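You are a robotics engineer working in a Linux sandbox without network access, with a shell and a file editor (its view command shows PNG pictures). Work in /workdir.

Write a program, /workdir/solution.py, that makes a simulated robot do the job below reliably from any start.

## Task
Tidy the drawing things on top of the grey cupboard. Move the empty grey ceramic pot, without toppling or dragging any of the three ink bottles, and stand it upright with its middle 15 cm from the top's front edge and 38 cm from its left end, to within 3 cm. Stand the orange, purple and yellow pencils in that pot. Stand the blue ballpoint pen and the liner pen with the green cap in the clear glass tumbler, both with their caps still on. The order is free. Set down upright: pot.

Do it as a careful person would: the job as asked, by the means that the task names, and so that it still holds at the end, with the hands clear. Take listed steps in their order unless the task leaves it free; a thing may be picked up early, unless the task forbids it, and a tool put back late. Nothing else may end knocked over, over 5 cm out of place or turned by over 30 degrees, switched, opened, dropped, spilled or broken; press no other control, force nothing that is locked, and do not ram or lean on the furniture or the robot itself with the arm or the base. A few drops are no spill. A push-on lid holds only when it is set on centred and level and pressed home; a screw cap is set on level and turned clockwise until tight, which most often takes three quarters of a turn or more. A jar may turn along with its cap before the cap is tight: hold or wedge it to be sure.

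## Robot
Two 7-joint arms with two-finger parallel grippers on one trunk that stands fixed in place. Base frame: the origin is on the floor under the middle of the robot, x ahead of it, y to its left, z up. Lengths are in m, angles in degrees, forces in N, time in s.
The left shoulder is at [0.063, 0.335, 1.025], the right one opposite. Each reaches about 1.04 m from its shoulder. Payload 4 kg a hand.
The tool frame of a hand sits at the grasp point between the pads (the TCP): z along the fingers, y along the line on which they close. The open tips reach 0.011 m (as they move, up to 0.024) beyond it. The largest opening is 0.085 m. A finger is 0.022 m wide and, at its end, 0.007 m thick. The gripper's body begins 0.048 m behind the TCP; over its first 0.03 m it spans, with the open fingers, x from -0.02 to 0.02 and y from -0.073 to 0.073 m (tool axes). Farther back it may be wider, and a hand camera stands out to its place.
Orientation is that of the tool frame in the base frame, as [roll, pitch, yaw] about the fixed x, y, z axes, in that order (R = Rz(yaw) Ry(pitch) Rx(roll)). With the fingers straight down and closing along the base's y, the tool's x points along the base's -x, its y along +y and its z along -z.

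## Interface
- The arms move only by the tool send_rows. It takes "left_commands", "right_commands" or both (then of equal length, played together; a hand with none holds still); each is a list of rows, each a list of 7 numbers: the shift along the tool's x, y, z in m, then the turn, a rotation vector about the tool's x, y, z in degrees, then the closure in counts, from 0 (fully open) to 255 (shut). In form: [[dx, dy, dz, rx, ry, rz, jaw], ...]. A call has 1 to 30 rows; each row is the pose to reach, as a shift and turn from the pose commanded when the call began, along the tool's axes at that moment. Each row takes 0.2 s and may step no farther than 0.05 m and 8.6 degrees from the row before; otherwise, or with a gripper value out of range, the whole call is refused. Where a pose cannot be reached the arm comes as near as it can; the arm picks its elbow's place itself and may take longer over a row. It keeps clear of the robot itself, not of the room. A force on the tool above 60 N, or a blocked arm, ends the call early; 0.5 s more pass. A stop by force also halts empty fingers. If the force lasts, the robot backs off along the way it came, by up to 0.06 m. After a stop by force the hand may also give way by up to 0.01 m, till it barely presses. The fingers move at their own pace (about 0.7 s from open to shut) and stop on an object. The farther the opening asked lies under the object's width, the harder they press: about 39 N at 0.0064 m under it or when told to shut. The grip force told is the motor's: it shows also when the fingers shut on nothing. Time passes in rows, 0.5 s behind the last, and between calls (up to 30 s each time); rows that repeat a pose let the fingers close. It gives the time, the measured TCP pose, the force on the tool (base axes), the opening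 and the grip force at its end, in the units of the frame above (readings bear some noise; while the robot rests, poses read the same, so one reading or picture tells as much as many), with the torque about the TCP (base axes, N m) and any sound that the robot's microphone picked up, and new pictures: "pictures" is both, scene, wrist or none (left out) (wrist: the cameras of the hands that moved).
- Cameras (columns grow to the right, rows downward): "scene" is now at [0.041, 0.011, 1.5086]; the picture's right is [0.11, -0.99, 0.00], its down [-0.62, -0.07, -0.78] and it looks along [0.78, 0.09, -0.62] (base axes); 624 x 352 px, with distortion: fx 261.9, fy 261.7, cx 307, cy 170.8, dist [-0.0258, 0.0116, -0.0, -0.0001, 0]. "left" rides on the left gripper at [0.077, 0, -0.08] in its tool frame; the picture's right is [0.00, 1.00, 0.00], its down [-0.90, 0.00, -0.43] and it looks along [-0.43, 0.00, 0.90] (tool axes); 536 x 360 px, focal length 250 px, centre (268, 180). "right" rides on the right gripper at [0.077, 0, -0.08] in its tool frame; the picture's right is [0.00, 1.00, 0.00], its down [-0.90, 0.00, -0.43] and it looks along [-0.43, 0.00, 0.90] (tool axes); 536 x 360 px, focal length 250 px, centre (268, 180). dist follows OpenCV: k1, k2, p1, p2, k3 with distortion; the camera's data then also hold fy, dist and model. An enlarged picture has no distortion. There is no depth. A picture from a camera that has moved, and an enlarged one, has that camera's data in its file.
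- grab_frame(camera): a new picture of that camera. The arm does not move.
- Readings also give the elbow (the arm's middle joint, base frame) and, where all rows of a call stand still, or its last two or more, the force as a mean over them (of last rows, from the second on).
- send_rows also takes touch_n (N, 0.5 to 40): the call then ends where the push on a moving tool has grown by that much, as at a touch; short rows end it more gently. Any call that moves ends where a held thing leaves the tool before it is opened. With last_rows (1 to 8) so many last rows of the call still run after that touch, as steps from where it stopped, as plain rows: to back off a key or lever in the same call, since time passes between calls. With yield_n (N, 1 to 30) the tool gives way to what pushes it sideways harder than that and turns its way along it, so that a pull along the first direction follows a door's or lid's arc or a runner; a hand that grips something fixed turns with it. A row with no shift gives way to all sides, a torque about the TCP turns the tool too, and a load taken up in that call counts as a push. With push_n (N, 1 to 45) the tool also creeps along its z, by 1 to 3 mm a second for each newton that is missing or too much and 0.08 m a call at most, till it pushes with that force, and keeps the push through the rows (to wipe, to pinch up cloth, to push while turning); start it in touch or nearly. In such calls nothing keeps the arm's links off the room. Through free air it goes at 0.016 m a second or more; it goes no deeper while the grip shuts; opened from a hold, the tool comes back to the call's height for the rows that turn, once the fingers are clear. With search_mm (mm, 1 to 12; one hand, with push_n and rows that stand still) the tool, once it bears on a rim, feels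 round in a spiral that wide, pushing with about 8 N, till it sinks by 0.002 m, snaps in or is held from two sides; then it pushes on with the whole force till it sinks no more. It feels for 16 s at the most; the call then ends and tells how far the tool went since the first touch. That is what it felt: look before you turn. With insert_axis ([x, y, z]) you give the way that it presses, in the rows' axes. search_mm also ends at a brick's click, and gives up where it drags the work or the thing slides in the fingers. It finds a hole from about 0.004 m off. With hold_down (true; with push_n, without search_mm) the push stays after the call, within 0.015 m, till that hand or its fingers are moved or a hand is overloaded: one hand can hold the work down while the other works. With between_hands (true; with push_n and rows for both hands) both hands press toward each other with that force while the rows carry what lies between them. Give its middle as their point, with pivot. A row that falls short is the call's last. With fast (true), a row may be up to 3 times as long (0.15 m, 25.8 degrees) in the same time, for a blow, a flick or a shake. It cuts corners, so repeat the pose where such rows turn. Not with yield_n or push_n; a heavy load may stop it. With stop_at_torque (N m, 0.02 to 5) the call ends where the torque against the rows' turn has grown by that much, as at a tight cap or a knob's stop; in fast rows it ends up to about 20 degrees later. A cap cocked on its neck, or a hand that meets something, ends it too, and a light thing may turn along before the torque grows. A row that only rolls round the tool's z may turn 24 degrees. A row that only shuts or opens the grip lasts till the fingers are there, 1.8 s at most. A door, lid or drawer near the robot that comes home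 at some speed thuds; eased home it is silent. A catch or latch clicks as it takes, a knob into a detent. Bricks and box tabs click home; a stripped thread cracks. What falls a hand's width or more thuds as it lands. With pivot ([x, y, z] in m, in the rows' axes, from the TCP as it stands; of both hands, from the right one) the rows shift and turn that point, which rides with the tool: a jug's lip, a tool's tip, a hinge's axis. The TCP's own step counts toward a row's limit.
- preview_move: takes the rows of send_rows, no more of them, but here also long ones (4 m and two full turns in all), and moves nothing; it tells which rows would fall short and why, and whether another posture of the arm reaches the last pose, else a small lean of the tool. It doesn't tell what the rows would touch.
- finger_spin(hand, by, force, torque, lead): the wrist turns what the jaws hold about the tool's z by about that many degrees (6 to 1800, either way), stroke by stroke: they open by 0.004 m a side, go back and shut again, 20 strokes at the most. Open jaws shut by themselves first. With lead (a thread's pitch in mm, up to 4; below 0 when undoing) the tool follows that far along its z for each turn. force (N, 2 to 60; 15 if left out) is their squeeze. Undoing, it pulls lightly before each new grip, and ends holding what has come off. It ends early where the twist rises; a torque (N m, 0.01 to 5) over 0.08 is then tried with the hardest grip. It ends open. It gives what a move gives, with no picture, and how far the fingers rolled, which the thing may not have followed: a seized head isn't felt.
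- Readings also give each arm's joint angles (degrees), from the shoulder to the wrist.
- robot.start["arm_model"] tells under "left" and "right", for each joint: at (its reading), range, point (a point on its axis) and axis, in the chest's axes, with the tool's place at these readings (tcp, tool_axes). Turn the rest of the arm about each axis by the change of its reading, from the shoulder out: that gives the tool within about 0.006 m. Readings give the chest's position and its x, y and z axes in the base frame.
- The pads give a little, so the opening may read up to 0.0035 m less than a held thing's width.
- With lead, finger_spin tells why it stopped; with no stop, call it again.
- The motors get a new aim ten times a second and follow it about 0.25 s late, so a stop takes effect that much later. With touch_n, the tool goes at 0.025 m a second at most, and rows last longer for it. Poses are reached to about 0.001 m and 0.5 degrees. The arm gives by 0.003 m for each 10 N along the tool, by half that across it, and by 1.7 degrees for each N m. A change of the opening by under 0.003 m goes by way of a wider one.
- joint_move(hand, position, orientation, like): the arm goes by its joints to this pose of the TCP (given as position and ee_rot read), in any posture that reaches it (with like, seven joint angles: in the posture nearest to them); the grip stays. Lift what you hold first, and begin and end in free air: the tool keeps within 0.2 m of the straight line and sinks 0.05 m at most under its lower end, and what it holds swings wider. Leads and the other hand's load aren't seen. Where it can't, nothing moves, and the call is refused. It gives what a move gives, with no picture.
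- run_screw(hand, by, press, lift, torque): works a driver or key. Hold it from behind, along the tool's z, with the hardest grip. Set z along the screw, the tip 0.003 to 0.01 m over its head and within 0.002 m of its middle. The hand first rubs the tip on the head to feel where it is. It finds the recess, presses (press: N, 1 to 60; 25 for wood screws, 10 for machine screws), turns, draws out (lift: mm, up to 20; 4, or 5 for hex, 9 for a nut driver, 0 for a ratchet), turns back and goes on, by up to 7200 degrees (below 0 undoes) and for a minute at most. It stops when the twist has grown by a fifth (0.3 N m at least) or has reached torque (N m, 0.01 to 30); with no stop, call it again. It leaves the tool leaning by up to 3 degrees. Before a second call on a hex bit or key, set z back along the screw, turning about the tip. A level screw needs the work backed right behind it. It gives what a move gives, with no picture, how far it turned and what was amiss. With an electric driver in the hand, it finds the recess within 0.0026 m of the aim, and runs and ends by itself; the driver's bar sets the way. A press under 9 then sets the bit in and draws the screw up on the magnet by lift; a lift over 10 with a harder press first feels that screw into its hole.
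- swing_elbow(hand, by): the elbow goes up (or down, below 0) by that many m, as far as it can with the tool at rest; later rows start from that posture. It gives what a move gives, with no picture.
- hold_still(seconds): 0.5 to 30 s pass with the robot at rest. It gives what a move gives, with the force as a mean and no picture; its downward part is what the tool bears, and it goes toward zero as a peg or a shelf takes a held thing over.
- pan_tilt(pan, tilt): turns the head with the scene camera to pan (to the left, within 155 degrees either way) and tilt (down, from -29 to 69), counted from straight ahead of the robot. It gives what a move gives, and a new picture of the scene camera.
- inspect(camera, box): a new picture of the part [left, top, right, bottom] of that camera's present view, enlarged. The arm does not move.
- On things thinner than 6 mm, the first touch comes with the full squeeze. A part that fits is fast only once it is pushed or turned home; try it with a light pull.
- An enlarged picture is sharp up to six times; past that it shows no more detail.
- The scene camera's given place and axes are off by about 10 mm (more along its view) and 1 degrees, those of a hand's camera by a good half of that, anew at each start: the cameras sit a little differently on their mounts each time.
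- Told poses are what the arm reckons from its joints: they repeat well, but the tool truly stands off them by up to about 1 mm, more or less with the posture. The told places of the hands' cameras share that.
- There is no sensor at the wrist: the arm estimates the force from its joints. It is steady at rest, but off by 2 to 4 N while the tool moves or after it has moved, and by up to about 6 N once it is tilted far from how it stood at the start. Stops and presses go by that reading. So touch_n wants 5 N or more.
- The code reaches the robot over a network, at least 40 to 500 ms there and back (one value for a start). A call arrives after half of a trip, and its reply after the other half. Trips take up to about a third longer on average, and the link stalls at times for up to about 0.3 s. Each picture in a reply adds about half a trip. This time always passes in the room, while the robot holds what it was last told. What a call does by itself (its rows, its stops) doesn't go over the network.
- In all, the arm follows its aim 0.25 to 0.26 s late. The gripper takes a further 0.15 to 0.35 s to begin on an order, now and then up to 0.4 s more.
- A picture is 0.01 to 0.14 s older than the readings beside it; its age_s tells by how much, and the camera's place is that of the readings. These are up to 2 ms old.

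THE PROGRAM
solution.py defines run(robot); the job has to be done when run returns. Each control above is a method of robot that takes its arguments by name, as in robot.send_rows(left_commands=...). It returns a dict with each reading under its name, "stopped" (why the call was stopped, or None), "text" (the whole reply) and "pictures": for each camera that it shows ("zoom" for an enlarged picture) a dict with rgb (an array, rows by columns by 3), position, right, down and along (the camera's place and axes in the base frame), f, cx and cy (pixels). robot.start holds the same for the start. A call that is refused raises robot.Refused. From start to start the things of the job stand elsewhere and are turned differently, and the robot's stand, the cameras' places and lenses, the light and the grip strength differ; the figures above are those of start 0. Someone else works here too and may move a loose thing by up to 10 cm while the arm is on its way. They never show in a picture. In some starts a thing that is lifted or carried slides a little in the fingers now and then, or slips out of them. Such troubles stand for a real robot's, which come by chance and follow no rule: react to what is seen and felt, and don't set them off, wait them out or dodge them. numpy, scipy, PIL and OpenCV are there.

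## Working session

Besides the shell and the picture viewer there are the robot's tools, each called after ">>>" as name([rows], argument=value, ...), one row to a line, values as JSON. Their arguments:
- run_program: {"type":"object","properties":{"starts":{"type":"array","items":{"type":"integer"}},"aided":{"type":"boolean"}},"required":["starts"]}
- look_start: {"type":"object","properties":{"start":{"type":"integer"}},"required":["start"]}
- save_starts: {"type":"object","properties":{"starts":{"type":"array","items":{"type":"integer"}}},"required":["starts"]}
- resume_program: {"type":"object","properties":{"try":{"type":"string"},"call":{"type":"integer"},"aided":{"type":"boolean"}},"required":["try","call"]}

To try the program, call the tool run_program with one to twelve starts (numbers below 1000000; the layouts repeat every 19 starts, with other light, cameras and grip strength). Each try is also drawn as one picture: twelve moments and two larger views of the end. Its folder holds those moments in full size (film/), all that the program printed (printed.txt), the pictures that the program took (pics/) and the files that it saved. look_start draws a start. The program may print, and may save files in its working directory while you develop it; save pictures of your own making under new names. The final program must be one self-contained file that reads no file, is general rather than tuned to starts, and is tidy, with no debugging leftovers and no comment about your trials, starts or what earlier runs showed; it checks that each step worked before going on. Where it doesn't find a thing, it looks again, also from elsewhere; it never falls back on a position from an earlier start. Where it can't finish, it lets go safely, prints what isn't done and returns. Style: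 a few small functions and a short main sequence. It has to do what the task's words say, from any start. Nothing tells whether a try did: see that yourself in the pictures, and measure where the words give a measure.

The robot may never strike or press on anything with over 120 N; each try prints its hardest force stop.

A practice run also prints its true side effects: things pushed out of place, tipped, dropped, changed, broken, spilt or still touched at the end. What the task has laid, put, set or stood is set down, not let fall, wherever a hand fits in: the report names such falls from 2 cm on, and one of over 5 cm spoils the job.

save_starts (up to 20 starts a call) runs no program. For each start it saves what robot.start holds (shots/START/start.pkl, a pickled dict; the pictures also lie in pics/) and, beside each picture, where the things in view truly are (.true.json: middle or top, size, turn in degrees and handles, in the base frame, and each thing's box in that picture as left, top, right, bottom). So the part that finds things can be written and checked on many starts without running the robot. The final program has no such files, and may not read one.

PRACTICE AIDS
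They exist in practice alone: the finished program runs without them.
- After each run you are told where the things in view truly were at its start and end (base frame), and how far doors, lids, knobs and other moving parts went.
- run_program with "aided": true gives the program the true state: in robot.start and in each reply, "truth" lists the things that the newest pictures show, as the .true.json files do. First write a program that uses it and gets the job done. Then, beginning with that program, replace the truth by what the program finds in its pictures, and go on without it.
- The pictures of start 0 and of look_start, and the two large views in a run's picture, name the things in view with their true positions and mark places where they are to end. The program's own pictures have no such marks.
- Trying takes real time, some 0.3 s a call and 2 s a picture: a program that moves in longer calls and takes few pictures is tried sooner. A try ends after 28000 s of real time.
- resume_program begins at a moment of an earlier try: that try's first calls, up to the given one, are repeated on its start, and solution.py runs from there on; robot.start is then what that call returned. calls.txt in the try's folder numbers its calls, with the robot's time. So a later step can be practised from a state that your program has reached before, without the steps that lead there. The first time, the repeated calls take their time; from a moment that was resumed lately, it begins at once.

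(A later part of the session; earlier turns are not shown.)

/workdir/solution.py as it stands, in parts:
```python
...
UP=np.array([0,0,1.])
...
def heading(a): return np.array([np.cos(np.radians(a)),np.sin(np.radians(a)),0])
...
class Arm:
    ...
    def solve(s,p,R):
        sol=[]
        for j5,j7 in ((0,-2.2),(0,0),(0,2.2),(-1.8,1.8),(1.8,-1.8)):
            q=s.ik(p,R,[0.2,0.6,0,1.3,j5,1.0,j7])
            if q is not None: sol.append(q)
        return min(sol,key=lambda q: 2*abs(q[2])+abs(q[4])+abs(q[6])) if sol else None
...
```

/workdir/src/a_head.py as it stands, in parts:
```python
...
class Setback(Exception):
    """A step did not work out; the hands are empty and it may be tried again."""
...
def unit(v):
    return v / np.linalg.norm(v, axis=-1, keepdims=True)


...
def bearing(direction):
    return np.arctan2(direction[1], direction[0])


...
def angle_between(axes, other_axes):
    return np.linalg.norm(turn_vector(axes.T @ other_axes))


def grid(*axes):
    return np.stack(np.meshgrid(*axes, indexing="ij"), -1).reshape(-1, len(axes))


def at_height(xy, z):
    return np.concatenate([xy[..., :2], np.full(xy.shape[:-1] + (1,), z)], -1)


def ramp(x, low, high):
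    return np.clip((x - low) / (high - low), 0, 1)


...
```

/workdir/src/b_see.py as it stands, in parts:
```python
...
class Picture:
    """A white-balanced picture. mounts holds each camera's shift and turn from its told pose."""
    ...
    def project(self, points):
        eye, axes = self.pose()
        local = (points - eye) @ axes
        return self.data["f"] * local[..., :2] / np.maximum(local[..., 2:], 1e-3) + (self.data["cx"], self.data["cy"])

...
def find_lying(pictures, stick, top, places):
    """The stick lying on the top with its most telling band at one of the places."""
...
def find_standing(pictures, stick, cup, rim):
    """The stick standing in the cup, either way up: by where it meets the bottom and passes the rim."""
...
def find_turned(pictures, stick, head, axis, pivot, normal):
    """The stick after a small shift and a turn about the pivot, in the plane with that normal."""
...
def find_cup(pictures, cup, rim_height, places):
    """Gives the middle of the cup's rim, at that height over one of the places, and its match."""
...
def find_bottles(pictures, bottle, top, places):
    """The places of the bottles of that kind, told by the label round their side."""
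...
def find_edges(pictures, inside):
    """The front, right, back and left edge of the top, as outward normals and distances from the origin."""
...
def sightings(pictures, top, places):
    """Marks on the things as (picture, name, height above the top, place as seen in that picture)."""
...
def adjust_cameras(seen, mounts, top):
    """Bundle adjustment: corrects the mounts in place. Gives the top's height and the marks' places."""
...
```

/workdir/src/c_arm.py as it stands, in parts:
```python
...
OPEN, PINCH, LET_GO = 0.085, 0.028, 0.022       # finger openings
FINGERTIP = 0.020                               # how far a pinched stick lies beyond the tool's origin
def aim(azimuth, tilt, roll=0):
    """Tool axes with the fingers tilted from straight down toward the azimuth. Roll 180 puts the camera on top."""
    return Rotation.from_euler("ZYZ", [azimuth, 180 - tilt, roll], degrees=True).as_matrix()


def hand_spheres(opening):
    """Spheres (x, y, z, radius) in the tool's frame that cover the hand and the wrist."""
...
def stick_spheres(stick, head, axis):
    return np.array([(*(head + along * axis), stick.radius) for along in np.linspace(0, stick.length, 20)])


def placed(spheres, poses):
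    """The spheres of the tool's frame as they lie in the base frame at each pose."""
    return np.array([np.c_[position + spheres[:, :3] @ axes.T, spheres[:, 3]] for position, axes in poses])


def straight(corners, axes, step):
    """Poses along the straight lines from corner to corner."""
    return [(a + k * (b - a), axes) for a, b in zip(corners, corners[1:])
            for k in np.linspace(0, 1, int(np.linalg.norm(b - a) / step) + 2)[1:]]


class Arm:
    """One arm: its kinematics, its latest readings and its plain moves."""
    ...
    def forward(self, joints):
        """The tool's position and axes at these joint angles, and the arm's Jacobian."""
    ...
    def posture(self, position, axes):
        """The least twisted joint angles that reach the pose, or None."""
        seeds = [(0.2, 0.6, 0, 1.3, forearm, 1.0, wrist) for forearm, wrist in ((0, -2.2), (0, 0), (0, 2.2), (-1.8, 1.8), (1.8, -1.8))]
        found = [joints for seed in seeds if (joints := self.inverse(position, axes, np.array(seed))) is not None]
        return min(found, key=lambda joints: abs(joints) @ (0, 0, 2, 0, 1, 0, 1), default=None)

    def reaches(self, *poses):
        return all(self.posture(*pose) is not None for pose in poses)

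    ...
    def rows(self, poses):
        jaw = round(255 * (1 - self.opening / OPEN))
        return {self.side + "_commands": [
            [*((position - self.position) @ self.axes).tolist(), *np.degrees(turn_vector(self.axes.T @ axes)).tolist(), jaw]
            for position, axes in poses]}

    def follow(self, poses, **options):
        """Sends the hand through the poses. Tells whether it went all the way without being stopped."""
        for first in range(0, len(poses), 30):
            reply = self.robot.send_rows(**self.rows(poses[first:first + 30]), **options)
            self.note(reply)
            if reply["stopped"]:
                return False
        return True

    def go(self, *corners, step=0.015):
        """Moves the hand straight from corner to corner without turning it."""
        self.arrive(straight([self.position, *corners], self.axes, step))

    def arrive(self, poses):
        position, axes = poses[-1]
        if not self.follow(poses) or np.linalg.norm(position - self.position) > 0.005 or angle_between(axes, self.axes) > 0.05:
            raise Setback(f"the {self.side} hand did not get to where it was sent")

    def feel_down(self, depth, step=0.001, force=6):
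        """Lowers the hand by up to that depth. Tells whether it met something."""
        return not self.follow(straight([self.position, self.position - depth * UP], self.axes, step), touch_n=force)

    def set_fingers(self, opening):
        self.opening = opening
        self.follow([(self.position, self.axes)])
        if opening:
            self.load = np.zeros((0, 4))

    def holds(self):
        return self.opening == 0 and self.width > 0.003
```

```bash
cd /workdir; cat > src/d_scene.py <<'E'


# ---------------------------------------------------------------- the cupboard's top

def best_of(options, usable):
    """The cheapest usable one of (cost, option) pairs, or None."""
    return next((option for _, option in sorted(options, key=lambda pair: pair[0])[:40] if usable(option)), None)


def paced(poses):
    """Thins closely spaced poses to one for each row of a move."""
    kept = poses[:1]
    for position, axes in poses:
        if np.linalg.norm(position - kept[-1][0]) > 0.025 or angle_between(axes, kept[-1][1]) > 0.1:
            kept.append((position, axes))
    return kept[1:] + poses[-1:]


class Scene:
    """What is known of the cupboard's top and the things on it, and moves that keep clear of them."""

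    def __init__(self, robot):
        self.robot, self.arms = robot, (Arm(robot, "left"), Arm(robot, "right"))
        self.mounts = {camera: np.zeros(6) for camera in ("left", "right", "scene")}
        self.head = Picture(robot.pan_tilt(pan=0, tilt=42)["pictures"]["scene"], "scene", self.mounts)
        self.top = 0.88                                                 # a worktop within reach, until measured
        self.normals, self.distances = heading(np.radians([180, -90, 0, 90])), np.array([-0.35, 0.55, 1.1, 0.55])
        self.bottles, self.rims, self.sticks = {}, {}, {}

    def spot(self, from_front, from_left):
        xy = np.linalg.solve(self.normals[[0, 3], :2], self.distances[[0, 3]] - (from_front, from_left))
        return at_height(xy, self.top)

    def places(self, step, margin=0.0):
        """Points all over the top."""
        points = grid(np.arange(0.2, 1.3, step), np.arange(-0.8, 0.8, step))
        return points[(points @ self.normals[:, :2].T < self.distances - margin).all(axis=1)]

    def hand_view(self, arm):
        return Picture(self.robot.grab_frame(camera=arm.side)["pictures"][arm.side], arm.side, self.mounts)

    def head_view(self, places, height):
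        """An enlarged picture of the head camera that takes in the room over those places."""
        pixels = self.head.project(np.r_[at_height(places, self.top), at_height(places, self.top + height)])
        box = np.clip([pixels.min(axis=0) - 4, pixels.max(axis=0) + 4], 0, self.head.rgb.shape[1::-1])
        reply = self.robot.inspect(camera="scene", box=box.astype(int).ravel().tolist())
        return Picture(reply["pictures"]["zoom"], "scene", self.mounts)

    def tour(self):
        """Pictures from above with both hand cameras."""
        pictures = []
        for arm in self.arms:
            for x, z, axes in ((0.55, 1.18, aim(0, 8)), (0.63, 1.22, aim(-5 * arm.outward, 40, 180))):
                self.travel(arm, np.array([x, 0.17 * arm.outward, z]), axes)
                pictures.append(self.hand_view(arm))
            self.park(arm)
        return pictures

    def overview(self):
        """Pictures of the whole top from both parked hands and from the head."""
        for arm in self.arms:
            self.park(arm)
        return [*map(self.hand_view, self.arms), self.head_view(self.places(0.02), 0.18)]

    def calibrate(self):
        """Measures how the cameras sit, the height of the top and its edges."""
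        pictures = self.tour() + self.overview()
        for _ in range(2):
            self.top, marks = adjust_cameras(sightings(pictures, self.top, self.places(0.003)), self.mounts, self.top)
        self.normals, self.distances = find_edges(pictures, at_height(np.median(marks, axis=0), self.top))

    def survey(self):
        """Finds all things afresh, and looks from more sides if one is missing."""
        pictures = self.overview()
        if not self.find_things(pictures):
            self.find_things(self.tour() + pictures)

    def find_things(self, pictures):
        places = self.places(0.003, -0.01)
        self.bottles = {kind: find_bottles(pictures, kind, self.top, places) for kind in (INK_BOTTLES, SPRAY_BOTTLE)}
        cups = {cup: find_cup(pictures, cup, self.top + cup.height, places) for cup in (POT, GLASS)}
        self.rims = {cup: rim for cup, (rim, score) in cups.items() if score > 0.27}
        self.sticks = {}
        for stick in STICKS:
            fits = [find_lying(pictures, stick, self.top, places)]
            if stick.cup in self.rims and fits[0][1] < 0.5:
                fits.append(find_standing(pictures, stick, stick.cup, self.rims[stick.cup]))
            pose, score = max(fits, key=lambda fit: fit[1])
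            note(stick.name, [round(f[1], 2) for f in fits], pose)
            if score > 0.15:
                self.sticks[stick] = pose
        note(cups.values(), self.bottles.values())
        return (len(self.rims) == 2 and len(self.sticks) == len(STICKS)
                and all(len(found) == kind.count for kind, found in self.bottles.items()))

    def stands(self, stick):
        return stick in self.sticks and abs(self.sticks[stick][1][2]) > 0.5

    def refind_cup(self, cup, pictures):
        """Updates the place of the cup and of what stands in it. Gives how far it has moved."""
        near = self.rims[cup][:2] + grid(*[np.arange(-0.12, 0.121, 0.003)] * 2)
        rim, score = find_cup(pictures, cup, self.top + cup.height, near)
        note("refind", cup.name, rim, score)
        if score < 0.25:
            raise Setback(f"the {cup.name} is not where it was")
        shift, self.rims[cup] = rim - self.rims[cup], rim
        for stick, (head, axis) in self.sticks.items():
            if stick.cup == cup and self.stands(stick):
                self.sticks[stick] = head + shift, axis
        return np.linalg.norm(shift)

    def solids(self, without=()):
        """The obstacles as upright tubes: x, y, radius, half the wall's thickness, lower and upper end."""
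        solids = {"top": [(0, 0, 0, 9, 0, self.top)],
                  "wall": [(*(self.normals[2, :2] * (self.distances[2] + 99.01)), 0, 99, 0, 9)]}
        for kind, found in self.bottles.items():
            solids[kind] = [(*xy, 0, radius, 0, self.top + height) for xy in found for radius, height in kind.shape]
        for cup, (x, y, z) in self.rims.items():
            solids[cup] = [(x, y, cup.radius, cup.wall / 2, 0, z)]
        for stick, pose in self.sticks.items():
            solids[stick] = [(x, y, 0, radius, z - radius, z + radius) for x, y, z, radius in stick_spheres(stick, *pose)]
        return np.array([row for thing, rows in solids.items() if thing not in without for row in rows])

    def travel(self, arm, position, axes):
        """Brings the hand to that pose by the shortest way that keeps it and its load clear."""
        goal = arm.posture(position, axes)
        if goal is None:
            raise Setback(f"the {arm.side} arm does not reach there")
        time = np.linspace(0, 1, 241)[:, None]
        progress, swell = ramp(time, 0.08, 0.92), ramp(np.minimum(time, 1 - time), 0, 0.25)
        turns = [arm.forward(arm.joints + k * (goal - arm.joints))[1] for k in progress]
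        spheres, solids, ways = arm.spheres(), self.solids(), []
        for back, up in product((0, 0.06, 0.12), (0, 0.03, 0.06, 0.1, 0.16)):
            way = list(zip(arm.position + progress * (position - arm.position) + swell * (-back, 0, up), turns))
            room = gaps(placed(spheres, way[::6]), solids)
            if room.min() > min(room[0], room[-1], 0.005) - 0.002:
                ways.append((2 * back + up + 200 * np.sum(np.minimum(room - 0.025, 0) ** 2), paced(way)))
        way = best_of(ways, arm.can_follow)
        if way is None:
            raise Setback(f"there is no clear way for the {arm.side} hand")
        arm.arrive(way)

    def park(self, arm):
        position, axes = np.array([0.47, 0.42 * arm.outward, 1.2]), aim(-35 * arm.outward, 65, 180)
        if np.linalg.norm(position - arm.position) > 0.01:
            self.travel(arm, position, axes)
E
cat > src/e_job.py <<'E'


# ---------------------------------------------------------------- moving the pot

POT_GRIP = 0.077 * UP       # the fingers take the pot just under its rim, above the ink bottles


def choose_pot_way(scene, start, goal):
    """The corners of the lowest and shortest clear way for the pot's foot."""
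    rings = np.array([(*(0.032 * heading(angle) + z * UP), 0.003) for angle in np.arange(24) * np.pi / 12 for z in (0.003, 0.04, 0.08)])
    solids = scene.solids(without=("top", POT, *filter(scene.stands, STICKS)))
    for lift in (0.017 * UP, 0.08 * UP, 0.115 * UP):
        ways = []
        for detour in at_height(grid(*[np.arange(-0.15, 0.151, 0.03)] * 2), 0):
            way = [start, start + lift, (start + goal) / 2 + detour + lift, goal + lift]
            room = gaps(placed(rings, straight(way[1:], np.eye(3), 0.01)), solids)
            if room.min() > min(room[0] - 0.002, 0.005):
                ways.append((np.linalg.norm(detour) - 20 * min(room.min(), 0.008), way))
        if ways:
            return best_of(ways, lambda way: True)
    raise Setback("there is no clear way for the pot")


def choose_pot_grasp(scene, way):
    options, solids = [], scene.solids(without=(POT,))
    for arm, azimuth, tilt in product(scene.arms, range(-75, 76, 15), (45, 60, 75)):
        axes = aim(azimuth, tilt, 180)
        corners = [way[0] - 0.08 * axes[:, 2], *way, at_height(way[-1], scene.top), way[-1] - 0.08 * axes[:, 2]]
        poses = straight([corner + POT_GRIP for corner in corners], axes, 0.02)
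        room = gaps(placed(hand_spheres(OPEN), poses), solids).min()
        if room > 0:
            cost = abs(azimuth + 30 * arm.outward) / 30 + abs(tilt - 60) / 15 + (arm.side == "right") - 400 * min(room, 0.012)
            options.append((cost, (arm, poses)))
    choice = best_of(options, lambda option: option[0].reaches(*option[1][::4]))
    if choice is None:
        raise Setback("there is no room to take hold of the pot")
    return choice[0], choice[1][0][1]


def move_pot(scene):
    goal = scene.spot(POT_FROM_FRONT, POT_FROM_LEFT)
    way = choose_pot_way(scene, at_height(scene.rims[POT], scene.top), goal)
    arm, axes = choose_pot_grasp(scene, way)
    arm.opening = OPEN
    scene.travel(arm, way[0] + POT_GRIP - 0.08 * axes[:, 2], axes)
    for standoff in (0.04, 0):
        if scene.refind_cup(POT, [scene.hand_view(arm)]) > 0.012:
            raise Setback("the pot has been moved")
        start = at_height(scene.rims[POT], scene.top)
        arm.go(start + POT_GRIP - standoff * axes[:, 2], step=0.01)
    arm.set_fingers(0)
    try:
        if abs(arm.width - 2 * POT.radius - POT.wall) > 0.008:
            raise Setback("the fingers did not close on the pot")
        arm.go(arm.position + way[1] - way[0], step=0.005)
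        arm.go(*[corner + POT_GRIP for corner in way[2:]], step=0.012)
    finally:
        if arm.holds():
            arm.feel_down(arm.position[2] - POT_GRIP[2] - scene.top + 0.012)
        arm.set_fingers(OPEN)
        scene.rims[POT] = at_height(arm.position, scene.top + POT.height)
        arm.go(arm.position - 0.08 * axes[:, 2] + 0.01 * UP)


# ---------------------------------------------------------------- moving a pen or pencil

def pinch_pose(head, axis, grip, head_up, tilt):
    """The hand's pose for pinching a lying stick, with the camera toward the end that is to go up."""
    axes = aim(np.degrees(bearing(axis if head_up else -axis)), tilt)
    return head + grip * axis - FINGERTIP * axes[:, 2], axes


def choose_pinch(scene, stick):
    options, solids = [], scene.solids(without=("top", stick))
    for arm, head_up, tilt in product(scene.arms, (True, False), (5, 12, 20, 30, -5, -12)):
        grip = stick.grips[0 if head_up else 1]
        position, axes = pinch_pose(*scene.sticks[stick], grip, head_up, tilt)
        poses = straight([position + 0.09 * UP, position], axes, 0.015)
        room = gaps(placed(hand_spheres(PINCH), poses), solids).min()
        if room > 0.001:
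            far_arm = (arm.side == "left") != (stick.cup == GLASS)
            cost = abs(tilt - 6) / 15 + (not head_up) + 2 * far_arm - 300 * min(room, 0.015)
            options.append((cost, (arm, grip, head_up, tilt, poses)))
    choice = best_of(options, lambda option: option[0].reaches(option[-1][0], option[-1][-1]))
    if choice is None:
        raise Setback(f"there is no room to take hold of the {stick.name}")
    return choice[:-1]


def pick_up(scene, stick):
    """Gives the arm that holds the stick, and the stick's (head, axis) in the tool's frame."""
    arm, grip, head_up, tilt = choose_pinch(scene, stick)
    note("pinch", arm.side, grip, head_up, tilt)
    head, axis = scene.sticks[stick]
    arm.opening = PINCH
    for height in (0.08, 0.035):
        position, axes = pinch_pose(head, axis, grip, head_up, tilt)
        scene.travel(arm, position + height * UP, axes)
        (seen_head, seen_axis), score = find_turned([scene.hand_view(arm)], stick, head, axis, grip, UP)
        note("close", score, seen_head - head, seen_axis)
        if score < 0.25 or np.linalg.norm(seen_head - head) > 0.015 or seen_axis @ axis < 0.98:
            raise Setback(f"the {stick.name} has been moved")
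        head, axis = seen_head, seen_axis
    position, axes = pinch_pose(head, axis, grip, head_up, tilt)
    arm.arrive(paced([(arm.position, arm.axes), (position + 0.025 * UP, axes)]))
    arm.go(position + 0.007 * UP, step=0.01)
    if not arm.feel_down(0.018):
        raise Setback(f"the fingertips did not find the top beside the {stick.name}")
    arm.set_fingers(0)
    if not arm.holds() or arm.width > 2 * stick.radius + 0.005:
        arm.set_fingers(PINCH)
        raise Setback(f"the fingers did not close on the {stick.name}")
    head = at_height(head, arm.position[2] + FINGERTIP * axes[2, 2] - 0.001)
    held = (head - arm.position) @ arm.axes * (1, 0, 1), unit(axis @ arm.axes * (1, 0, 1))
    arm.load = stick_spheres(stick, *held)
    del scene.sticks[stick]
    return arm, held


def refind_held(scene, arm, stick, held, pictures):
    """How the stick lies in the fingers now: it may have slid or swivelled between the pads."""
    head, axis = arm.position + arm.axes @ held[0], arm.axes @ held[1]
    grip = (FINGERTIP * UP - held[0]) @ held[1]
    (head, axis), score = find_turned(pictures, stick, head, axis, grip, arm.axes[:, 1])
    note("held", score, (head - arm.position) @ arm.axes - held[0], axis @ arm.axes - held[1])
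    if score > 0.2:
        held = (head - arm.position) @ arm.axes, axis @ arm.axes
        arm.load = stick_spheres(stick, *held)
    return held


def choose_insertion(scene, arm, cup):
    """The hand's pose with its stick on the cup's bottom, leaning toward the rim and clear of the others."""
    foot, tip = sorted(arm.load[[0, -1], :3], key=lambda end: end[0])
    bottom = scene.rims[cup] - (cup.height - cup.bottom) * UP
    in_view = np.degrees(bearing(bottom)) - 52 * arm.outward
    options, hand, solids, others = [], hand_spheres(LET_GO), scene.solids(), scene.solids(without=("top", cup))
    for azimuth, side in product(in_view + np.arange(-30, 61, 15) * arm.outward, range(-150, 181, 30)):
        lean, level = heading(np.radians(azimuth + side)), aim(azimuth, 90, 180)
        axes = Rotation.align_vectors(UP + 0.2 * lean, level @ (tip - foot))[0].as_matrix() @ level
        position = bottom + (cup.radius - 0.027) * lean - axes @ foot
        down = straight([position + 0.11 * UP, position], axes, 0.015)
        room = gaps(placed(hand, down + [(position - 0.04 * axes[:, 2], axes)]), solids).min()
        beside = gaps(placed(arm.load, down), others).min()
        if room > 0:
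            cost = abs(azimuth - in_view) / 30 + abs(side) / 120 + angle_between(axes, arm.axes)
            options.append((cost - 400 * min(room, 0.015) - 400 * min(beside, 0.004), (position, axes)))
    choice = best_of(options, lambda pose: arm.reaches(pose, (pose[0] + 0.11 * UP, pose[1])))
    if choice is None:
        raise Setback(f"there is no room for the hand over the {cup.name}")
    return choice


def insert(scene, arm, stick, held):
    """Holds the stick over its cup, checks both by sight, lowers it until it meets the bottom and lets go."""
    cup, clear = stick.cup, 0.11 * UP
    position, axes = choose_insertion(scene, arm, cup)
    for _ in range(6):
        scene.travel(arm, position + clear, axes)
        around = scene.rims[cup][:2] + grid((-0.13, 0.13), (-0.14, 0.14))
        pictures = [scene.head_view(around, 0.27), *(scene.hand_view(other) for other in scene.arms if other is not arm)]
        scene.refind_cup(cup, pictures)
        held = refind_held(scene, arm, stick, held, pictures + [scene.hand_view(arm)])
        position, axes = choose_insertion(scene, arm, cup)
        if np.linalg.norm(position + clear - arm.position) > 0.02 or angle_between(axes, arm.axes) > 0.1:
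            continue
        arm.arrive([(position + clear, axes)])
        if not arm.feel_down(clear[2] - 0.012, step=0.005, force=8):
            arm.feel_down(0.027, step=0.0015)
        note("lowered", arm.position - position)
        if not arm.holds():
            raise Setback(f"the {stick.name} slipped out of the fingers")
        if arm.position[2] - position[2] < 0.03:
            arm.set_fingers(LET_GO)
            scene.sticks[stick] = arm.position + arm.axes @ held[0], arm.axes @ held[1]
            arm.go(arm.position - 0.05 * axes[:, 2], step=0.01)
            return
        arm.go(position + clear)
    raise Setback(f"the {stick.name} would not go into the {cup.name}")


def lay_down(scene, arm):
    """Lays the stick in the fingers on a free part of the top, away from the pot's place."""
    foot, tip = sorted(arm.load[[0, -1], :3], key=lambda end: end[0])
    pot_place = (*scene.spot(POT_FROM_FRONT, POT_FROM_LEFT)[:2], 0, 0.04, 0, scene.top + POT.height)
    options, spheres, solids = [], arm.spheres(), np.r_[scene.solids(without=("top",)), [pot_place]]
    for azimuth, place in product(range(-90, 91, 45), at_height(scene.places(0.03, 0.1), scene.top + 0.004)):
        upright = aim(azimuth, 0)
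        axes = Rotation.align_vectors(heading(np.radians(azimuth)), upright @ (foot - tip))[0].as_matrix() @ upright
        position = place - axes @ (foot + tip) / 2
        room = gaps(placed(spheres, [(position, axes)]), solids).min()
        if room > 0.003:
            cost = np.linalg.norm(position - arm.position) + abs(azimuth) / 900 - 10 * min(room, 0.03)
            options.append((cost, (position, axes)))
    position, axes = best_of(options, arm.reaches) or (arm.position, arm.axes)
    scene.travel(arm, position + 0.03 * UP, axes)
    arm.feel_down(0.045, step=0.0015)
    arm.set_fingers(PINCH)
    arm.go(arm.position + 0.05 * UP)


def stand_stick(scene, stick):
    arm, held = pick_up(scene, stick)
    try:
        arm.go(arm.position + 0.04 * UP + 0.008 * unit(at_height(arm.axes[:, 0], 0)), step=0.01)
        insert(scene, arm, stick, held)
    finally:
        if arm.holds():
            lay_down(scene, arm)
        arm.load = np.zeros((0, 4))


# ---------------------------------------------------------------- the job

def undone(scene):
    """The things that are not seen in their places, in the order in which they are best done."""
    goal = scene.spot(POT_FROM_FRONT, POT_FROM_LEFT)
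    pot_placed = POT in scene.rims and np.linalg.norm(scene.rims[POT][:2] - goal[:2]) < 0.015
    return [POT] * (not pot_placed) + [stick for stick in STICKS if not scene.stands(stick)]


def put_in_place(scene, thing):
    if thing == POT and POT in scene.rims:
        move_pot(scene)
    elif thing in scene.sticks and thing.cup in scene.rims:
        stand_stick(scene, thing)
    else:
        raise Setback(f"the {thing.name} or its holder is not to be seen")


def run(robot):
    scene = Scene(robot)
    scene.calibrate()
    scene.survey()
    tries = dict.fromkeys((POT, *STICKS), 0)
    while things := [thing for thing in undone(scene) if tries[thing] < 5]:
        tries[things[0]] += 1
        try:
            put_in_place(scene, things[0])
        except (Setback, robot.Refused) as trouble:
            print("Trying again:", trouble)
        scene.survey()
    print("Not done:", ", ".join(thing.name for thing in undone(scene))) if undone(scene) else print("All done.")
E
python - <<'E'
s=open('/workdir/src/c_arm.py').read()
s=s.replace('''def straight(corners''','''def gaps(spheres, solids):
    """For each set of spheres, the least distance to the solids."""
    x, y, z, radius = np.moveaxis(spheres, -1, 0)[..., None]
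    across = abs(np.hypot(x - solids[:, 0], y - solids[:, 1]) - solids[:, 2]) - solids[:, 3]
    upright = np.maximum(solids[:, 4] - z, z - solids[:, 5])
    return (np.hypot(np.maximum(across, 0), np.maximum(upright, 0)) - radius).min(axis=(-2, -1))


def straight(corners''')
s=s.replace('''    def follow(self''','''    def can_follow(self, poses):
        sparse = poses[::-len(poses) // 25][::-1]
        text = self.robot.preview_move(**self.rows(sparse))["text"]
        if "every row is in reach" not in text: note("PREVIEW", text)
        return "every row is in reach" in text

    def follow(self''').replace('range(0, len(poses), 30)','range(0, len(poses), 20)').replace('first + 30','first + 20')
open('/workdir/src/c_arm.py','w').write(s)
E
cat > dev/footer.py <<'E'


# DEV
import pickle as _pickle, traceback as _tb, sys as _sys
np.set_printoptions(precision=3, suppress=True, linewidth=200)
_LOG, _NOTES = [], open("notes.txt", "w")
def note(*a):
    print(f"[{len(_LOG)}]", *[round(x, 3) if isinstance(x, float) else x for x in a], file=_NOTES, flush=True)
class _Spy:
    def __init__(s, r): s.r = r; s.start = r.start; s.Refused = r.Refused
    def __getattr__(s, name):
        def call(**kw):
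            f = _sys._getframe(1); stack = []
            while f and f.f_code.co_name != "run": stack.append(f.f_code.co_name); f = f.f_back
            o = getattr(s.r, name)(**kw)
            _LOG.append((name, kw, stack[::-1], o))
            if name == "send_rows":
                side = "left" if "left_commands" in kw else "right"
                extra = [l for l in o["text"].split("\n") if not l.startswith(("left_", "right_", "time", "chest", "head", "left joints", "right joints"))]
                note("  ", "/".join(stack[::-1][-4:-1]), side, len(kw[side + "_commands"]), "t", o["time"], *[o[side + k] for k in ("_position", "_wrist_force", "_width", "_joint angles")], extra or "")
            return o
        return call
_run, _Scene = run, Scene
_SC = []
class Scene(_Scene):
    def __init__(s, r): super().__init__(r); _SC.append(s)
_print = print
def print(*a, **k):
    _print(*a, **k)
    if "file" not in k: note("PRINT", *a)
def run(robot):
    try: _run(_Spy(robot))
    finally:
        s = _SC[0]
        _pickle.dump((robot.start, _LOG, dict(top=s.top, mounts=s.mounts, normals=s.normals, distances=s.distances)), open("log.pkl", "wb"))
E
cat > build.sh <<'E'
#!/bin/sh
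# build.sh dev|final
cd /workdir
if [ "$1" = final ]; then cat src/*.py | grep -v '^ *note(' | grep -v ': note(' > solution.py; else cat src/*.py dev/footer.py > solution.py; fi
python -m py_compile solution.py && wc -l solution.py
E
chmod +x build.sh; ./build.sh dev; python -c "
import pickle,numpy as np
st,log=pickle.load(open('/workdir/runs/005_start0/log.pkl','rb'))
for i in (14,15,20,37):
    p=list(log[i][1]['pictures'].values())[0]; print({k:(v if k!='rgb' else v.shape) for k,v in p.items()})
"
```

```text
933 solution.py
{'position': array([ 3.8800e-02, -1.0000e-04,  1.5031e+00]), 'right': array([-9.e-04, -1.e+00,  0.e+00]), 'down': array([-6.688e-01,  6.000e-04, -7.435e-01]), 'along': array([ 7.435e-01, -6.000e-04, -6.688e-01]), 'f': 261.9, 'cx': 307.0, 'cy': 170.8, 'fy': 261.7, 'dist': array([-0.0258,  0.0116, -0.    , -0.0001,  0.    ]), 'model': 'radial', 'age_s': 0.016, 'rgb': (352, 624, 3)}
{'position': array([ 3.8800e-02, -1.0000e-04,  1.5031e+00]), 'right': array([-9.e-04, -1.e+00,  0.e+00]), 'down': array([-6.688e-01,  6.000e-04, -7.434e-01]), 'along': array([ 7.434e-01, -7.000e-04, -6.688e-01]), 'f': 504.4, 'cx': 313.9, 'cy': 192.2, 'age_s': 0.017, 'rgb': (350, 624, 3)}
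{'position': array([ 3.8900e-02, -1.0000e-04,  1.5031e+00]), 'right': array([-9.e-04, -1.e+00,  0.e+00]), 'down': array([-6.688e-01,  6.000e-04, -7.434e-01]), 'along': array([ 7.434e-01, -7.000e-04, -6.688e-01]), 'f': 1385.9, 'cx': 343.9, 'cy': 301.3, 'age_s': 0.028, 'rgb': (350, 624, 3)}
{'position': array([ 3.8900e-02, -1.0000e-04,  1.5031e+00]), 'right': array([-9.e-04, -1.e+00,  0.e+00]), 'down': array([-6.689e-01,  6.000e-04, -7.434e-01]), 'along': array([ 7.434e-01, -7.000e-04, -6.689e-01]), 'f': 1079.5, 'cx': 607.2, 'cy': 419.5, 'age_s': 0.018, 'rgb': (350, 624, 3)}
```

>>> run_program(starts=[0])

```text
start 0: the program crashed; ended at 332 s after 201 calls; force stops 0; side effects: none; picture: runs/009_start0/film.png
truly, at the start (base frame, m): pen pot middle [0.78, 0.02, 0.945], turned 180.0 degrees; art cupboard top top [0.705, 0.0, 0.9], turned -90.0 degrees; coloured pencil middle [0.677, -0.11, 0.903], turned -90.0 degrees; coloured pencil middle [0.677, -0.17, 0.903], turned -90.0 degrees; coloured pencil middle [0.671, -0.23, 0.903], turned -90.0 degrees; liner pen middle [0.664, 0.13, 0.904], turned -90.0 degrees; brush glass middle [0.825, 0.235, 0.946], turned -136.0 degrees; ballpoint pen middle [0.6, 0.283, 0.904], turned -90.0 degrees; red ink bottle middle [0.78, 0.09, 0.93], turned 180.0 degrees; blue ink bottle middle [0.78, -0.05, 0.93], turned 180.0 degrees; brown ink bottle middle [0.78, -0.11, 0.93], turned 180.0 degrees; pen cap middle [0.601, 0.354, 0.905], turned -90.0 degrees; spray bottle trigger middle [0.78, -0.214, 1.125], turned to -0.0 degrees (shut 0.0, open 20.0)
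truly, at the end (base frame, m): pen pot middle [0.631, -0.005, 0.945], turned 179.0 degrees; art cupboard top top [0.705, 0.0, 0.9], turned -90.0 degrees; coloured pencil middle [0.646, 0.014, 0.98], turned 142.0 degrees; model stand middle [-1.02, -1.339, 0.43], turned 180.0 degrees; coloured pencil middle [0.616, 0.015, 0.98], turned 145.0 degrees; coloured pencil middle [0.608, -0.007, 0.975], turned 155.0 degrees; liner pen middle [0.844, 0.215, 0.981], turned 87.0 degrees; brush glass middle [0.825, 0.234, 0.946], turned -136.0 degrees; ballpoint pen middle [0.824, 0.25, 0.97], turned 93.0 degrees; red ink bottle middle [0.78, 0.09, 0.93], turned 180.0 degrees; blue ink bottle middle [0.78, -0.05, 0.93], turned 180.0 degrees; brown ink bottle middle [0.78, -0.11, 0.93], turned 180.0 degrees; spray bottle trigger middle [0.78, -0.214, 1.125], turned to -0.0 degrees (shut 0.0, open 20.0); spray bottle middle [0.78, -0.25, 1.035], turned -90.0 degrees; ink bottle cap middle [0.78, -0.11, 0.957], turned 180.0 degrees; ink bottle cap middle [0.78, -0.05, 0.957], turned 180.0 degrees
truly, parts that move: spray bottle trigger turns from 0 (shut) to 20 (open) degrees: -0 at the start, -0 to -0 on the way, -0 at the end
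Traceback (most recent call last):
  File "solution.py", line 930, in run
    try: _run(_Spy(robot))
         ~~~~^^^^^^^^^^^^^
  File "solution.py", line 897, in run
    scene.survey()
    ~~~~~~~~~~~~^^
  File "solution.py", line 583, in survey
    pictures = self.overview()
  File "solution.py", line 571, in overview
    self.park(arm)
    ~~~~~~~~~^^^^^
  File "solution.py", line 655, in park
    self.travel(arm, position, axes)
    ~~~~~~~~~~~^^^^^^^^^^^^^^^^^^^^^
  File "solution.py", line 650, in travel
    arm.arrive(way)
    ~~~~~~~~~~^^^^^
  File "solution.py", line 495, in arrive
    if not self.follow(poses) or np.linalg.norm(position - self.position) > 0.005 or angle_between(axes, self.axes) > 0.05:
           ~~~~~~~~~~~^^^^^^^
  File "solution.py", line 483, in follow
    reply = self.robot.send_rows(**self.rows(poses[first:first + 20]), **options)
  File "solution.py", line 913, in call
    o = getattr(s.r, name)(**kw)
Refused: row 1 steps farther than a row can; nothing moved
```

```bash
cd /workdir; cut -c1-230 runs/009_start0/notes.txt | grep -v 'tour/' | awk 'NR<=75'
```

```text
[10]    park/travel/arrive left 12 t 14.8 [0.4699, 0.4198, 1.1997] [-1.3, -0.4, -0.3] 0.085 [53.3, -31.6, 76.7, 110.8, -35.0, 49.0, 83.0] 
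[19]    park/travel/arrive right 12 t 28.5 [0.4692, -0.4196, 1.1997] [-0.4, 0.0, 1.8] 0.085 [56.0, -37.0, 73.3, 111.0, -26.5, 45.0, 74.8] 
[25] liner pen [0.83] (array([0.602, 0.129, 0.908]), array([1.   , 0.011, 0.   ]))
[25] ballpoint pen [0.64] (array([0.601, 0.375, 0.908]), array([-0.022, -1.   ,  0.   ]))
[25] orange pencil [0.75] (array([ 0.602, -0.11 ,  0.907]), array([1., 0., 0.]))
[25] purple pencil [0.65] (array([ 0.603, -0.17 ,  0.907]), array([1., 0., 0.]))
[25] yellow pencil [0.76] (array([ 0.599, -0.23 ,  0.907]), array([ 1.   , -0.004,  0.   ]))
[25] dict_values([(array([0.776, 0.019, 0.994]), 0.45154640078544617), (array([0.821, 0.233, 0.996]), 0.4197700619697571)]) dict_values([[array([ 0.779, -0.11 ]), array([ 0.779, -0.05 ]), array([0.78 , 0.089])], [array([ 0.774, -0
[27]    move_pot/travel/arrive left 19 t 56.3 [0.717, 0.0536, 1.0208] [-2.1, 0.9, 0.1] 0.085 [154.4, -55.2, 103.6, 103.1, -58.6, -36.3, 99.5] 
[28] refind pot [0.777 0.022 0.994] 0.796
[29]    move_pot/go/arrive left 4 t 57.8 [0.7463, 0.0396, 1.0005] [-2.5, 1.7, 0.2] 0.085 [158.2, -58.8, 106.6, 97.7, -57.1, -35.2, 101.1] 
[30] refind pot [0.776 0.022 0.994] 0.789
[31]    move_pot/go/arrive left 5 t 59.5 [0.7764, 0.0213, 0.9804] [-2.7, 1.9, 0.3] 0.085 [162.5, -62.3, 109.4, 91.3, -56.6, -33.8, 103.2] 
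[32]    put_in_place/move_pot/set_fingers left 1 t 61.4 [0.7763, 0.0214, 0.9807] [-2.8, 2.3, -0.1] 0.068 [162.5, -62.3, 109.4, 91.4, -56.6, -33.8, 103.2] 
[33]    move_pot/go/arrive left 4 t 62.8 [0.7767, 0.0216, 0.9978] [-2.8, 1.0, -2.9] 0.068 [162.6, -60.1, 109.6, 90.4, -60.7, -32.8, 105.6] 
[34]    move_pot/go/arrive left 14 t 66.1 [0.6279, -0.0038, 0.9973] [-1.0, 1.1, -2.1] 0.068 [162.4, -55.0, 101.5, 115.5, -50.0, -51.9, 82.5] 
[35]    put_in_place/move_pot/feel_down left 20 t 70.7 [0.6281, -0.0032, 0.9807] [-2.7, 1.2, 1.8] 0.068 [162.9, -57.6, 102.2, 116.5, -46.8, -53.8, 81.3] ["stopped in row 20 (left hand): the force on the tool changed by as much as 
[36]    put_in_place/move_pot/set_fingers left 1 t 71.8 [0.628, -0.0032, 0.9807] [-2.9, 1.2, 1.5] 0.085 [162.9, -57.6, 102.2, 116.5, -46.8, -53.8, 81.3] 
[37]    move_pot/go/arrive left 6 t 73.6 [0.5677, 0.0317, 1.0302] [-0.7, 0.3, -0.5] 0.085 [154.3, -47.5, 93.1, 125.5, -55.4, -53.2, 79.4] 
[39]    park/travel/arrive left 20 t 78.6 [0.4856, 0.36, 1.1744] [-1.1, -0.3, -1.0] 0.085 [88.9, -57.7, 79.6, 96.8, -5.3, 61.2, 73.7] 
[40]    park/travel/arrive left 6 t 80.4 [0.4696, 0.4208, 1.2004] [-0.8, 2.0, 0.1] 0.085 [60.3, -44.3, 68.4, 110.8, -11.4, 41.4, 60.0] 
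[43] liner pen [0.82] (array([0.602, 0.13 , 0.908]), array([1.   , 0.006, 0.   ]))
[43] ballpoint pen [0.64] (array([0.601, 0.375, 0.908]), array([-0.021, -1.   ,  0.   ]))
[43] orange pencil [0.74] (array([ 0.602, -0.11 ,  0.907]), array([1., 0., 0.]))
[43] purple pencil [0.64] (array([ 0.603, -0.17 ,  0.907]), array([ 1.   , -0.004,  0.   ]))
[43] yellow pencil [0.77] (array([ 0.599, -0.23 ,  0.907]), array([1., 0., 0.]))
[43] dict_values([(array([ 0.628, -0.005,  0.994]), 0.5593403577804565), (array([0.821, 0.233, 0.996]), 0.4157404899597168)]) dict_values([[array([0.779, 0.091]), array([ 0.779, -0.11 ]), array([ 0.779, -0.05 ])], [array([ 0.774, 
[43] pinch left 0.018 True 5
[45]    pick_up/travel/arrive left 20 t 89.4 [0.5702, 0.2229, 1.0687] [-2.6, 1.5, -0.3] 0.028 [140.0, -20.9, 110.2, 97.7, 35.6, 52.3, 99.7] 
[46]    pick_up/travel/arrive left 8 t 91.6 [0.6179, 0.1296, 1.009] [-2.6, 1.6, 0.8] 0.028 [172.5, -49.4, 114.9, 61.2, 46.7, 88.5, 134.4] 
[47] close 0.863 [0.002 0.    0.   ] [ 1.    -0.001  0.   ]
[49]    pick_up/travel/arrive left 17 t 96.3 [0.6204, 0.1296, 0.9632] [-2.2, 0.8, 2.6] 0.028 [171.4, -51.1, 116.7, 67.6, 48.1, 81.5, 132.2] 
[50] close 0.851 [0.002 0.    0.   ] [ 1.    -0.009  0.   ]
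[51]    stand_stick/pick_up/arrive left 1 t 97.3 [0.6221, 0.1299, 0.9527] [-2.0, -0.1, 1.8] 0.028 [171.7, -52.3, 116.9, 67.4, 48.8, 81.4, 132.8] 
[52]    pick_up/go/arrive left 2 t 98.2 [0.6228, 0.1298, 0.935] [-1.7, 1.2, 1.9] 0.028 [171.3, -53.4, 117.2, 69.3, 49.9, 79.3, 131.6] 
[53]    stand_stick/pick_up/feel_down left 19 t 102.1 [0.6225, 0.1295, 0.9247] [-3.0, 1.6, 2.7] 0.028 [171.1, -54.1, 117.2, 70.3, 50.6, 78.2, 131.0] ["stopped in row 17 (left hand): the force on the tool changed by as much as was 
[54]    stand_stick/pick_up/set_fingers left 1 t 103.5 [0.6225, 0.1292, 0.9252] [-3.1, -0.2, 2.2] 0.01 [171.1, -54.1, 117.1, 70.3, 50.5, 78.2, 131.0] 
[55]    stand_stick/go/arrive left 5 t 105.1 [0.6142, 0.1301, 0.9649] [-0.9, 0.4, -1.5] 0.01 [170.8, -51.4, 114.9, 68.1, 49.0, 82.6, 131.9] 
[57]    insert/travel/arrive left 20 t 110.2 [0.7983, 0.21, 1.1412] [-4.0, 0.1, -0.5] 0.009 [138.4, -57.6, 102.2, 68.2, 13.5, 37.1, 82.5] 
[58]    insert/travel/arrive left 7 t 112.2 [0.8324, 0.2253, 1.1443] [-3.6, 1.3, 0.2] 0.009 [137.6, -54.1, 109.8, 79.5, -1.0, 11.2, 53.3] 
[60] refind glass tumbler [0.821 0.234 0.996] 0.468
[61] held 0.444 [ 0.003  0.    -0.015] [0.01  0.    0.082]
[62]    stand_stick/insert/arrive left 1 t 114.0 [0.8423, 0.2177, 1.1383] [-2.3, 2.0, 0.9] 0.009 [142.3, -50.9, 116.4, 74.5, -1.4, 16.6, 49.7] 
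[63]    stand_stick/insert/feel_down left 20 t 118.6 [0.842, 0.2169, 1.0402] [-1.6, 0.3, -0.4] 0.009 [141.0, -60.6, 114.8, 82.2, 3.1, 5.7, 54.5] 
[64]    stand_stick/insert/feel_down left 18 t 121.8 [0.8416, 0.2175, 1.0273] [-2.4, 1.5, 1.4] 0.009 [140.9, -61.9, 114.8, 82.9, 3.9, 4.6, 54.9] ["stopped in row 13 (left hand): the force on the tool changed by as much as was aske
[64] lowered [-0.001 -0.    -0.001]
[65]    stand_stick/insert/set_fingers left 1 t 122.9 [0.8424, 0.2168, 1.0268] [-1.7, 0.7, -0.8] 0.022 [141.0, -62.0, 114.8, 82.7, 3.9, 4.6, 54.9] 
[66]    insert/go/arrive left 6 t 124.7 [0.8038, 0.2438, 1.045] [-0.7, 1.1, -1.5] 0.022 [133.8, -59.1, 111.3, 89.9, 3.9, 4.4, 54.7] 
[68]    park/travel/arrive left 17 t 129.0 [0.4712, 0.4214, 1.2009] [-1.8, 0.7, -2.1] 0.022 [62.4, -46.7, 66.7, 110.3, -4.9, 41.1, 53.3] 
[71] liner pen [0.28, 0.6] (array([0.857, 0.202, 1.043]), array([-0.218,  0.204, -0.954]))
[71] ballpoint pen [0.61] (array([0.601, 0.375, 0.908]), array([-0.026, -1.   ,  0.   ]))
[71] orange pencil [0.74] (array([ 0.602, -0.11 ,  0.907]), array([1., 0., 0.]))
[71] purple pencil [0.65] (array([ 0.603, -0.17 ,  0.907]), array([ 1.   , -0.004,  0.   ]))
[71] yellow pencil [0.77] (array([ 0.599, -0.23 ,  0.907]), array([1., 0., 0.]))
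[71] dict_values([(array([ 0.628, -0.005,  0.994]), 0.5575101375579834), (array([0.821, 0.233, 0.996]), 0.3946436047554016)]) dict_values([[array([0.779, 0.091]), array([ 0.779, -0.11 ]), array([ 0.779, -0.05 ])], [array([ 0.774, 
[71] pinch left 0.053 True 5
[73]    pick_up/travel/arrive left 20 t 138.9 [0.5898, 0.3307, 1.0221] [-1.2, 0.3, 1.8] 0.028 [30.6, 34.8, 57.9, 76.9, -33.5, 79.5, -50.7] 
[74]    pick_up/travel/arrive left 3 t 140.0 [0.5991, 0.3246, 1.0085] [-0.8, 0.6, -0.2] 0.028 [25.4, 40.6, 56.8, 69.3, -37.8, 88.4, -61.6] 
[75] close 0.849 [ 0.001 -0.003  0.   ] [-0.012 -1.     0.   ]
[77]    pick_up/travel/arrive left 2 t 141.9 [0.601, 0.3217, 0.962] [-1.2, 1.0, 1.2] 0.028 [26.4, 43.8, 57.2, 74.0, -40.5, 83.5, -60.2] 
[78] close 0.844 [-0.001  0.     0.   ] [-0.006 -1.     0.   ]
[79]    stand_stick/pick_up/arrive left 1 t 142.9 [0.6008, 0.3216, 0.9535] [-1.4, 1.0, 0.7] 0.028 [26.8, 43.9, 57.2, 75.6, -41.0, 81.6, -60.0] 
[80]    pick_up/go/arrive left 2 t 143.9 [0.6011, 0.3222, 0.9339] [-0.9, 0.1, 1.8] 0.028 [26.7, 45.0, 56.3, 77.6, -41.8, 79.0, -59.0] 
[81]    stand_stick/pick_up/feel_down left 19 t 147.5 [0.6013, 0.3223, 0.9244] [-0.8, -1.4, 2.4] 0.028 [26.6, 45.5, 55.8, 78.4, -42.2, 77.8, -58.6] ["stopped in row 15 (left hand): the force on the tool changed by as much as was a
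[82]    stand_stick/pick_up/set_fingers left 1 t 148.9 [0.6012, 0.3224, 0.9249] [-1.1, -1.2, 2.4] 0.008 [26.6, 45.5, 55.8, 78.4, -42.1, 77.8, -58.6] 
[83]    stand_stick/go/arrive left 5 t 150.4 [0.6019, 0.3298, 0.9647] [-1.8, -0.5, -1.7] 0.008 [25.5, 43.1, 56.5, 74.2, -39.9, 82.7, -60.3] 
[85]    insert/travel/arrive left 20 t 155.6 [0.7661, 0.2873, 1.1195] [-3.4, 0.9, -1.5] 0.008 [-7.7, 39.0, 20.5, 75.5, -87.5, 72.6, 63.9] 
[86]    insert/travel/arrive left 6 t 157.4 [0.8243, 0.2725, 1.1347] [-2.8, 1.0, -1.3] 0.008 [-4.7, 41.9, 16.3, 84.0, -115.6, 64.3, 114.5] 
[88] refind glass tumbler [0.821 0.233 0.996] 0.439
[89] held 0.662 [-0.    -0.    -0.001] [0.001 0.    0.01 ]
[90]    stand_stick/insert/arrive left 1 t 159.1 [0.8246, 0.2728, 1.1331] [-2.9, 1.3, -0.9] 0.008 [-4.5, 41.7, 16.6, 83.8, -114.7, 63.8, 113.6] 
[91]    stand_stick/insert/feel_down left 20 t 163.7 [0.8249, 0.2727, 1.0348] [-2.7, 1.4, 0.9] 0.008 [-5.8, 50.7, 14.7, 87.0, -120.8, 68.7, 125.8] 
[92]    stand_stick/insert/feel_down left 18 t 166.9 [0.8249, 0.2725, 1.0228] [-2.0, 1.7, 2.0] 0.008 [-6.0, 52.1, 14.3, 87.2, -121.7, 69.6, 127.5] ["stopped in row 13 (left hand): the force on the tool changed by as much as was as
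[92] lowered [ 0.     0.    -0.001]
[93]    stand_stick/insert/set_fingers left 1 t 168.0 [0.8249, 0.2725, 1.0225] [-2.3, 1.5, 0.6] 0.022 [-6.0, 52.1, 14.3, 87.2, -121.7, 69.6, 127.5] 
```

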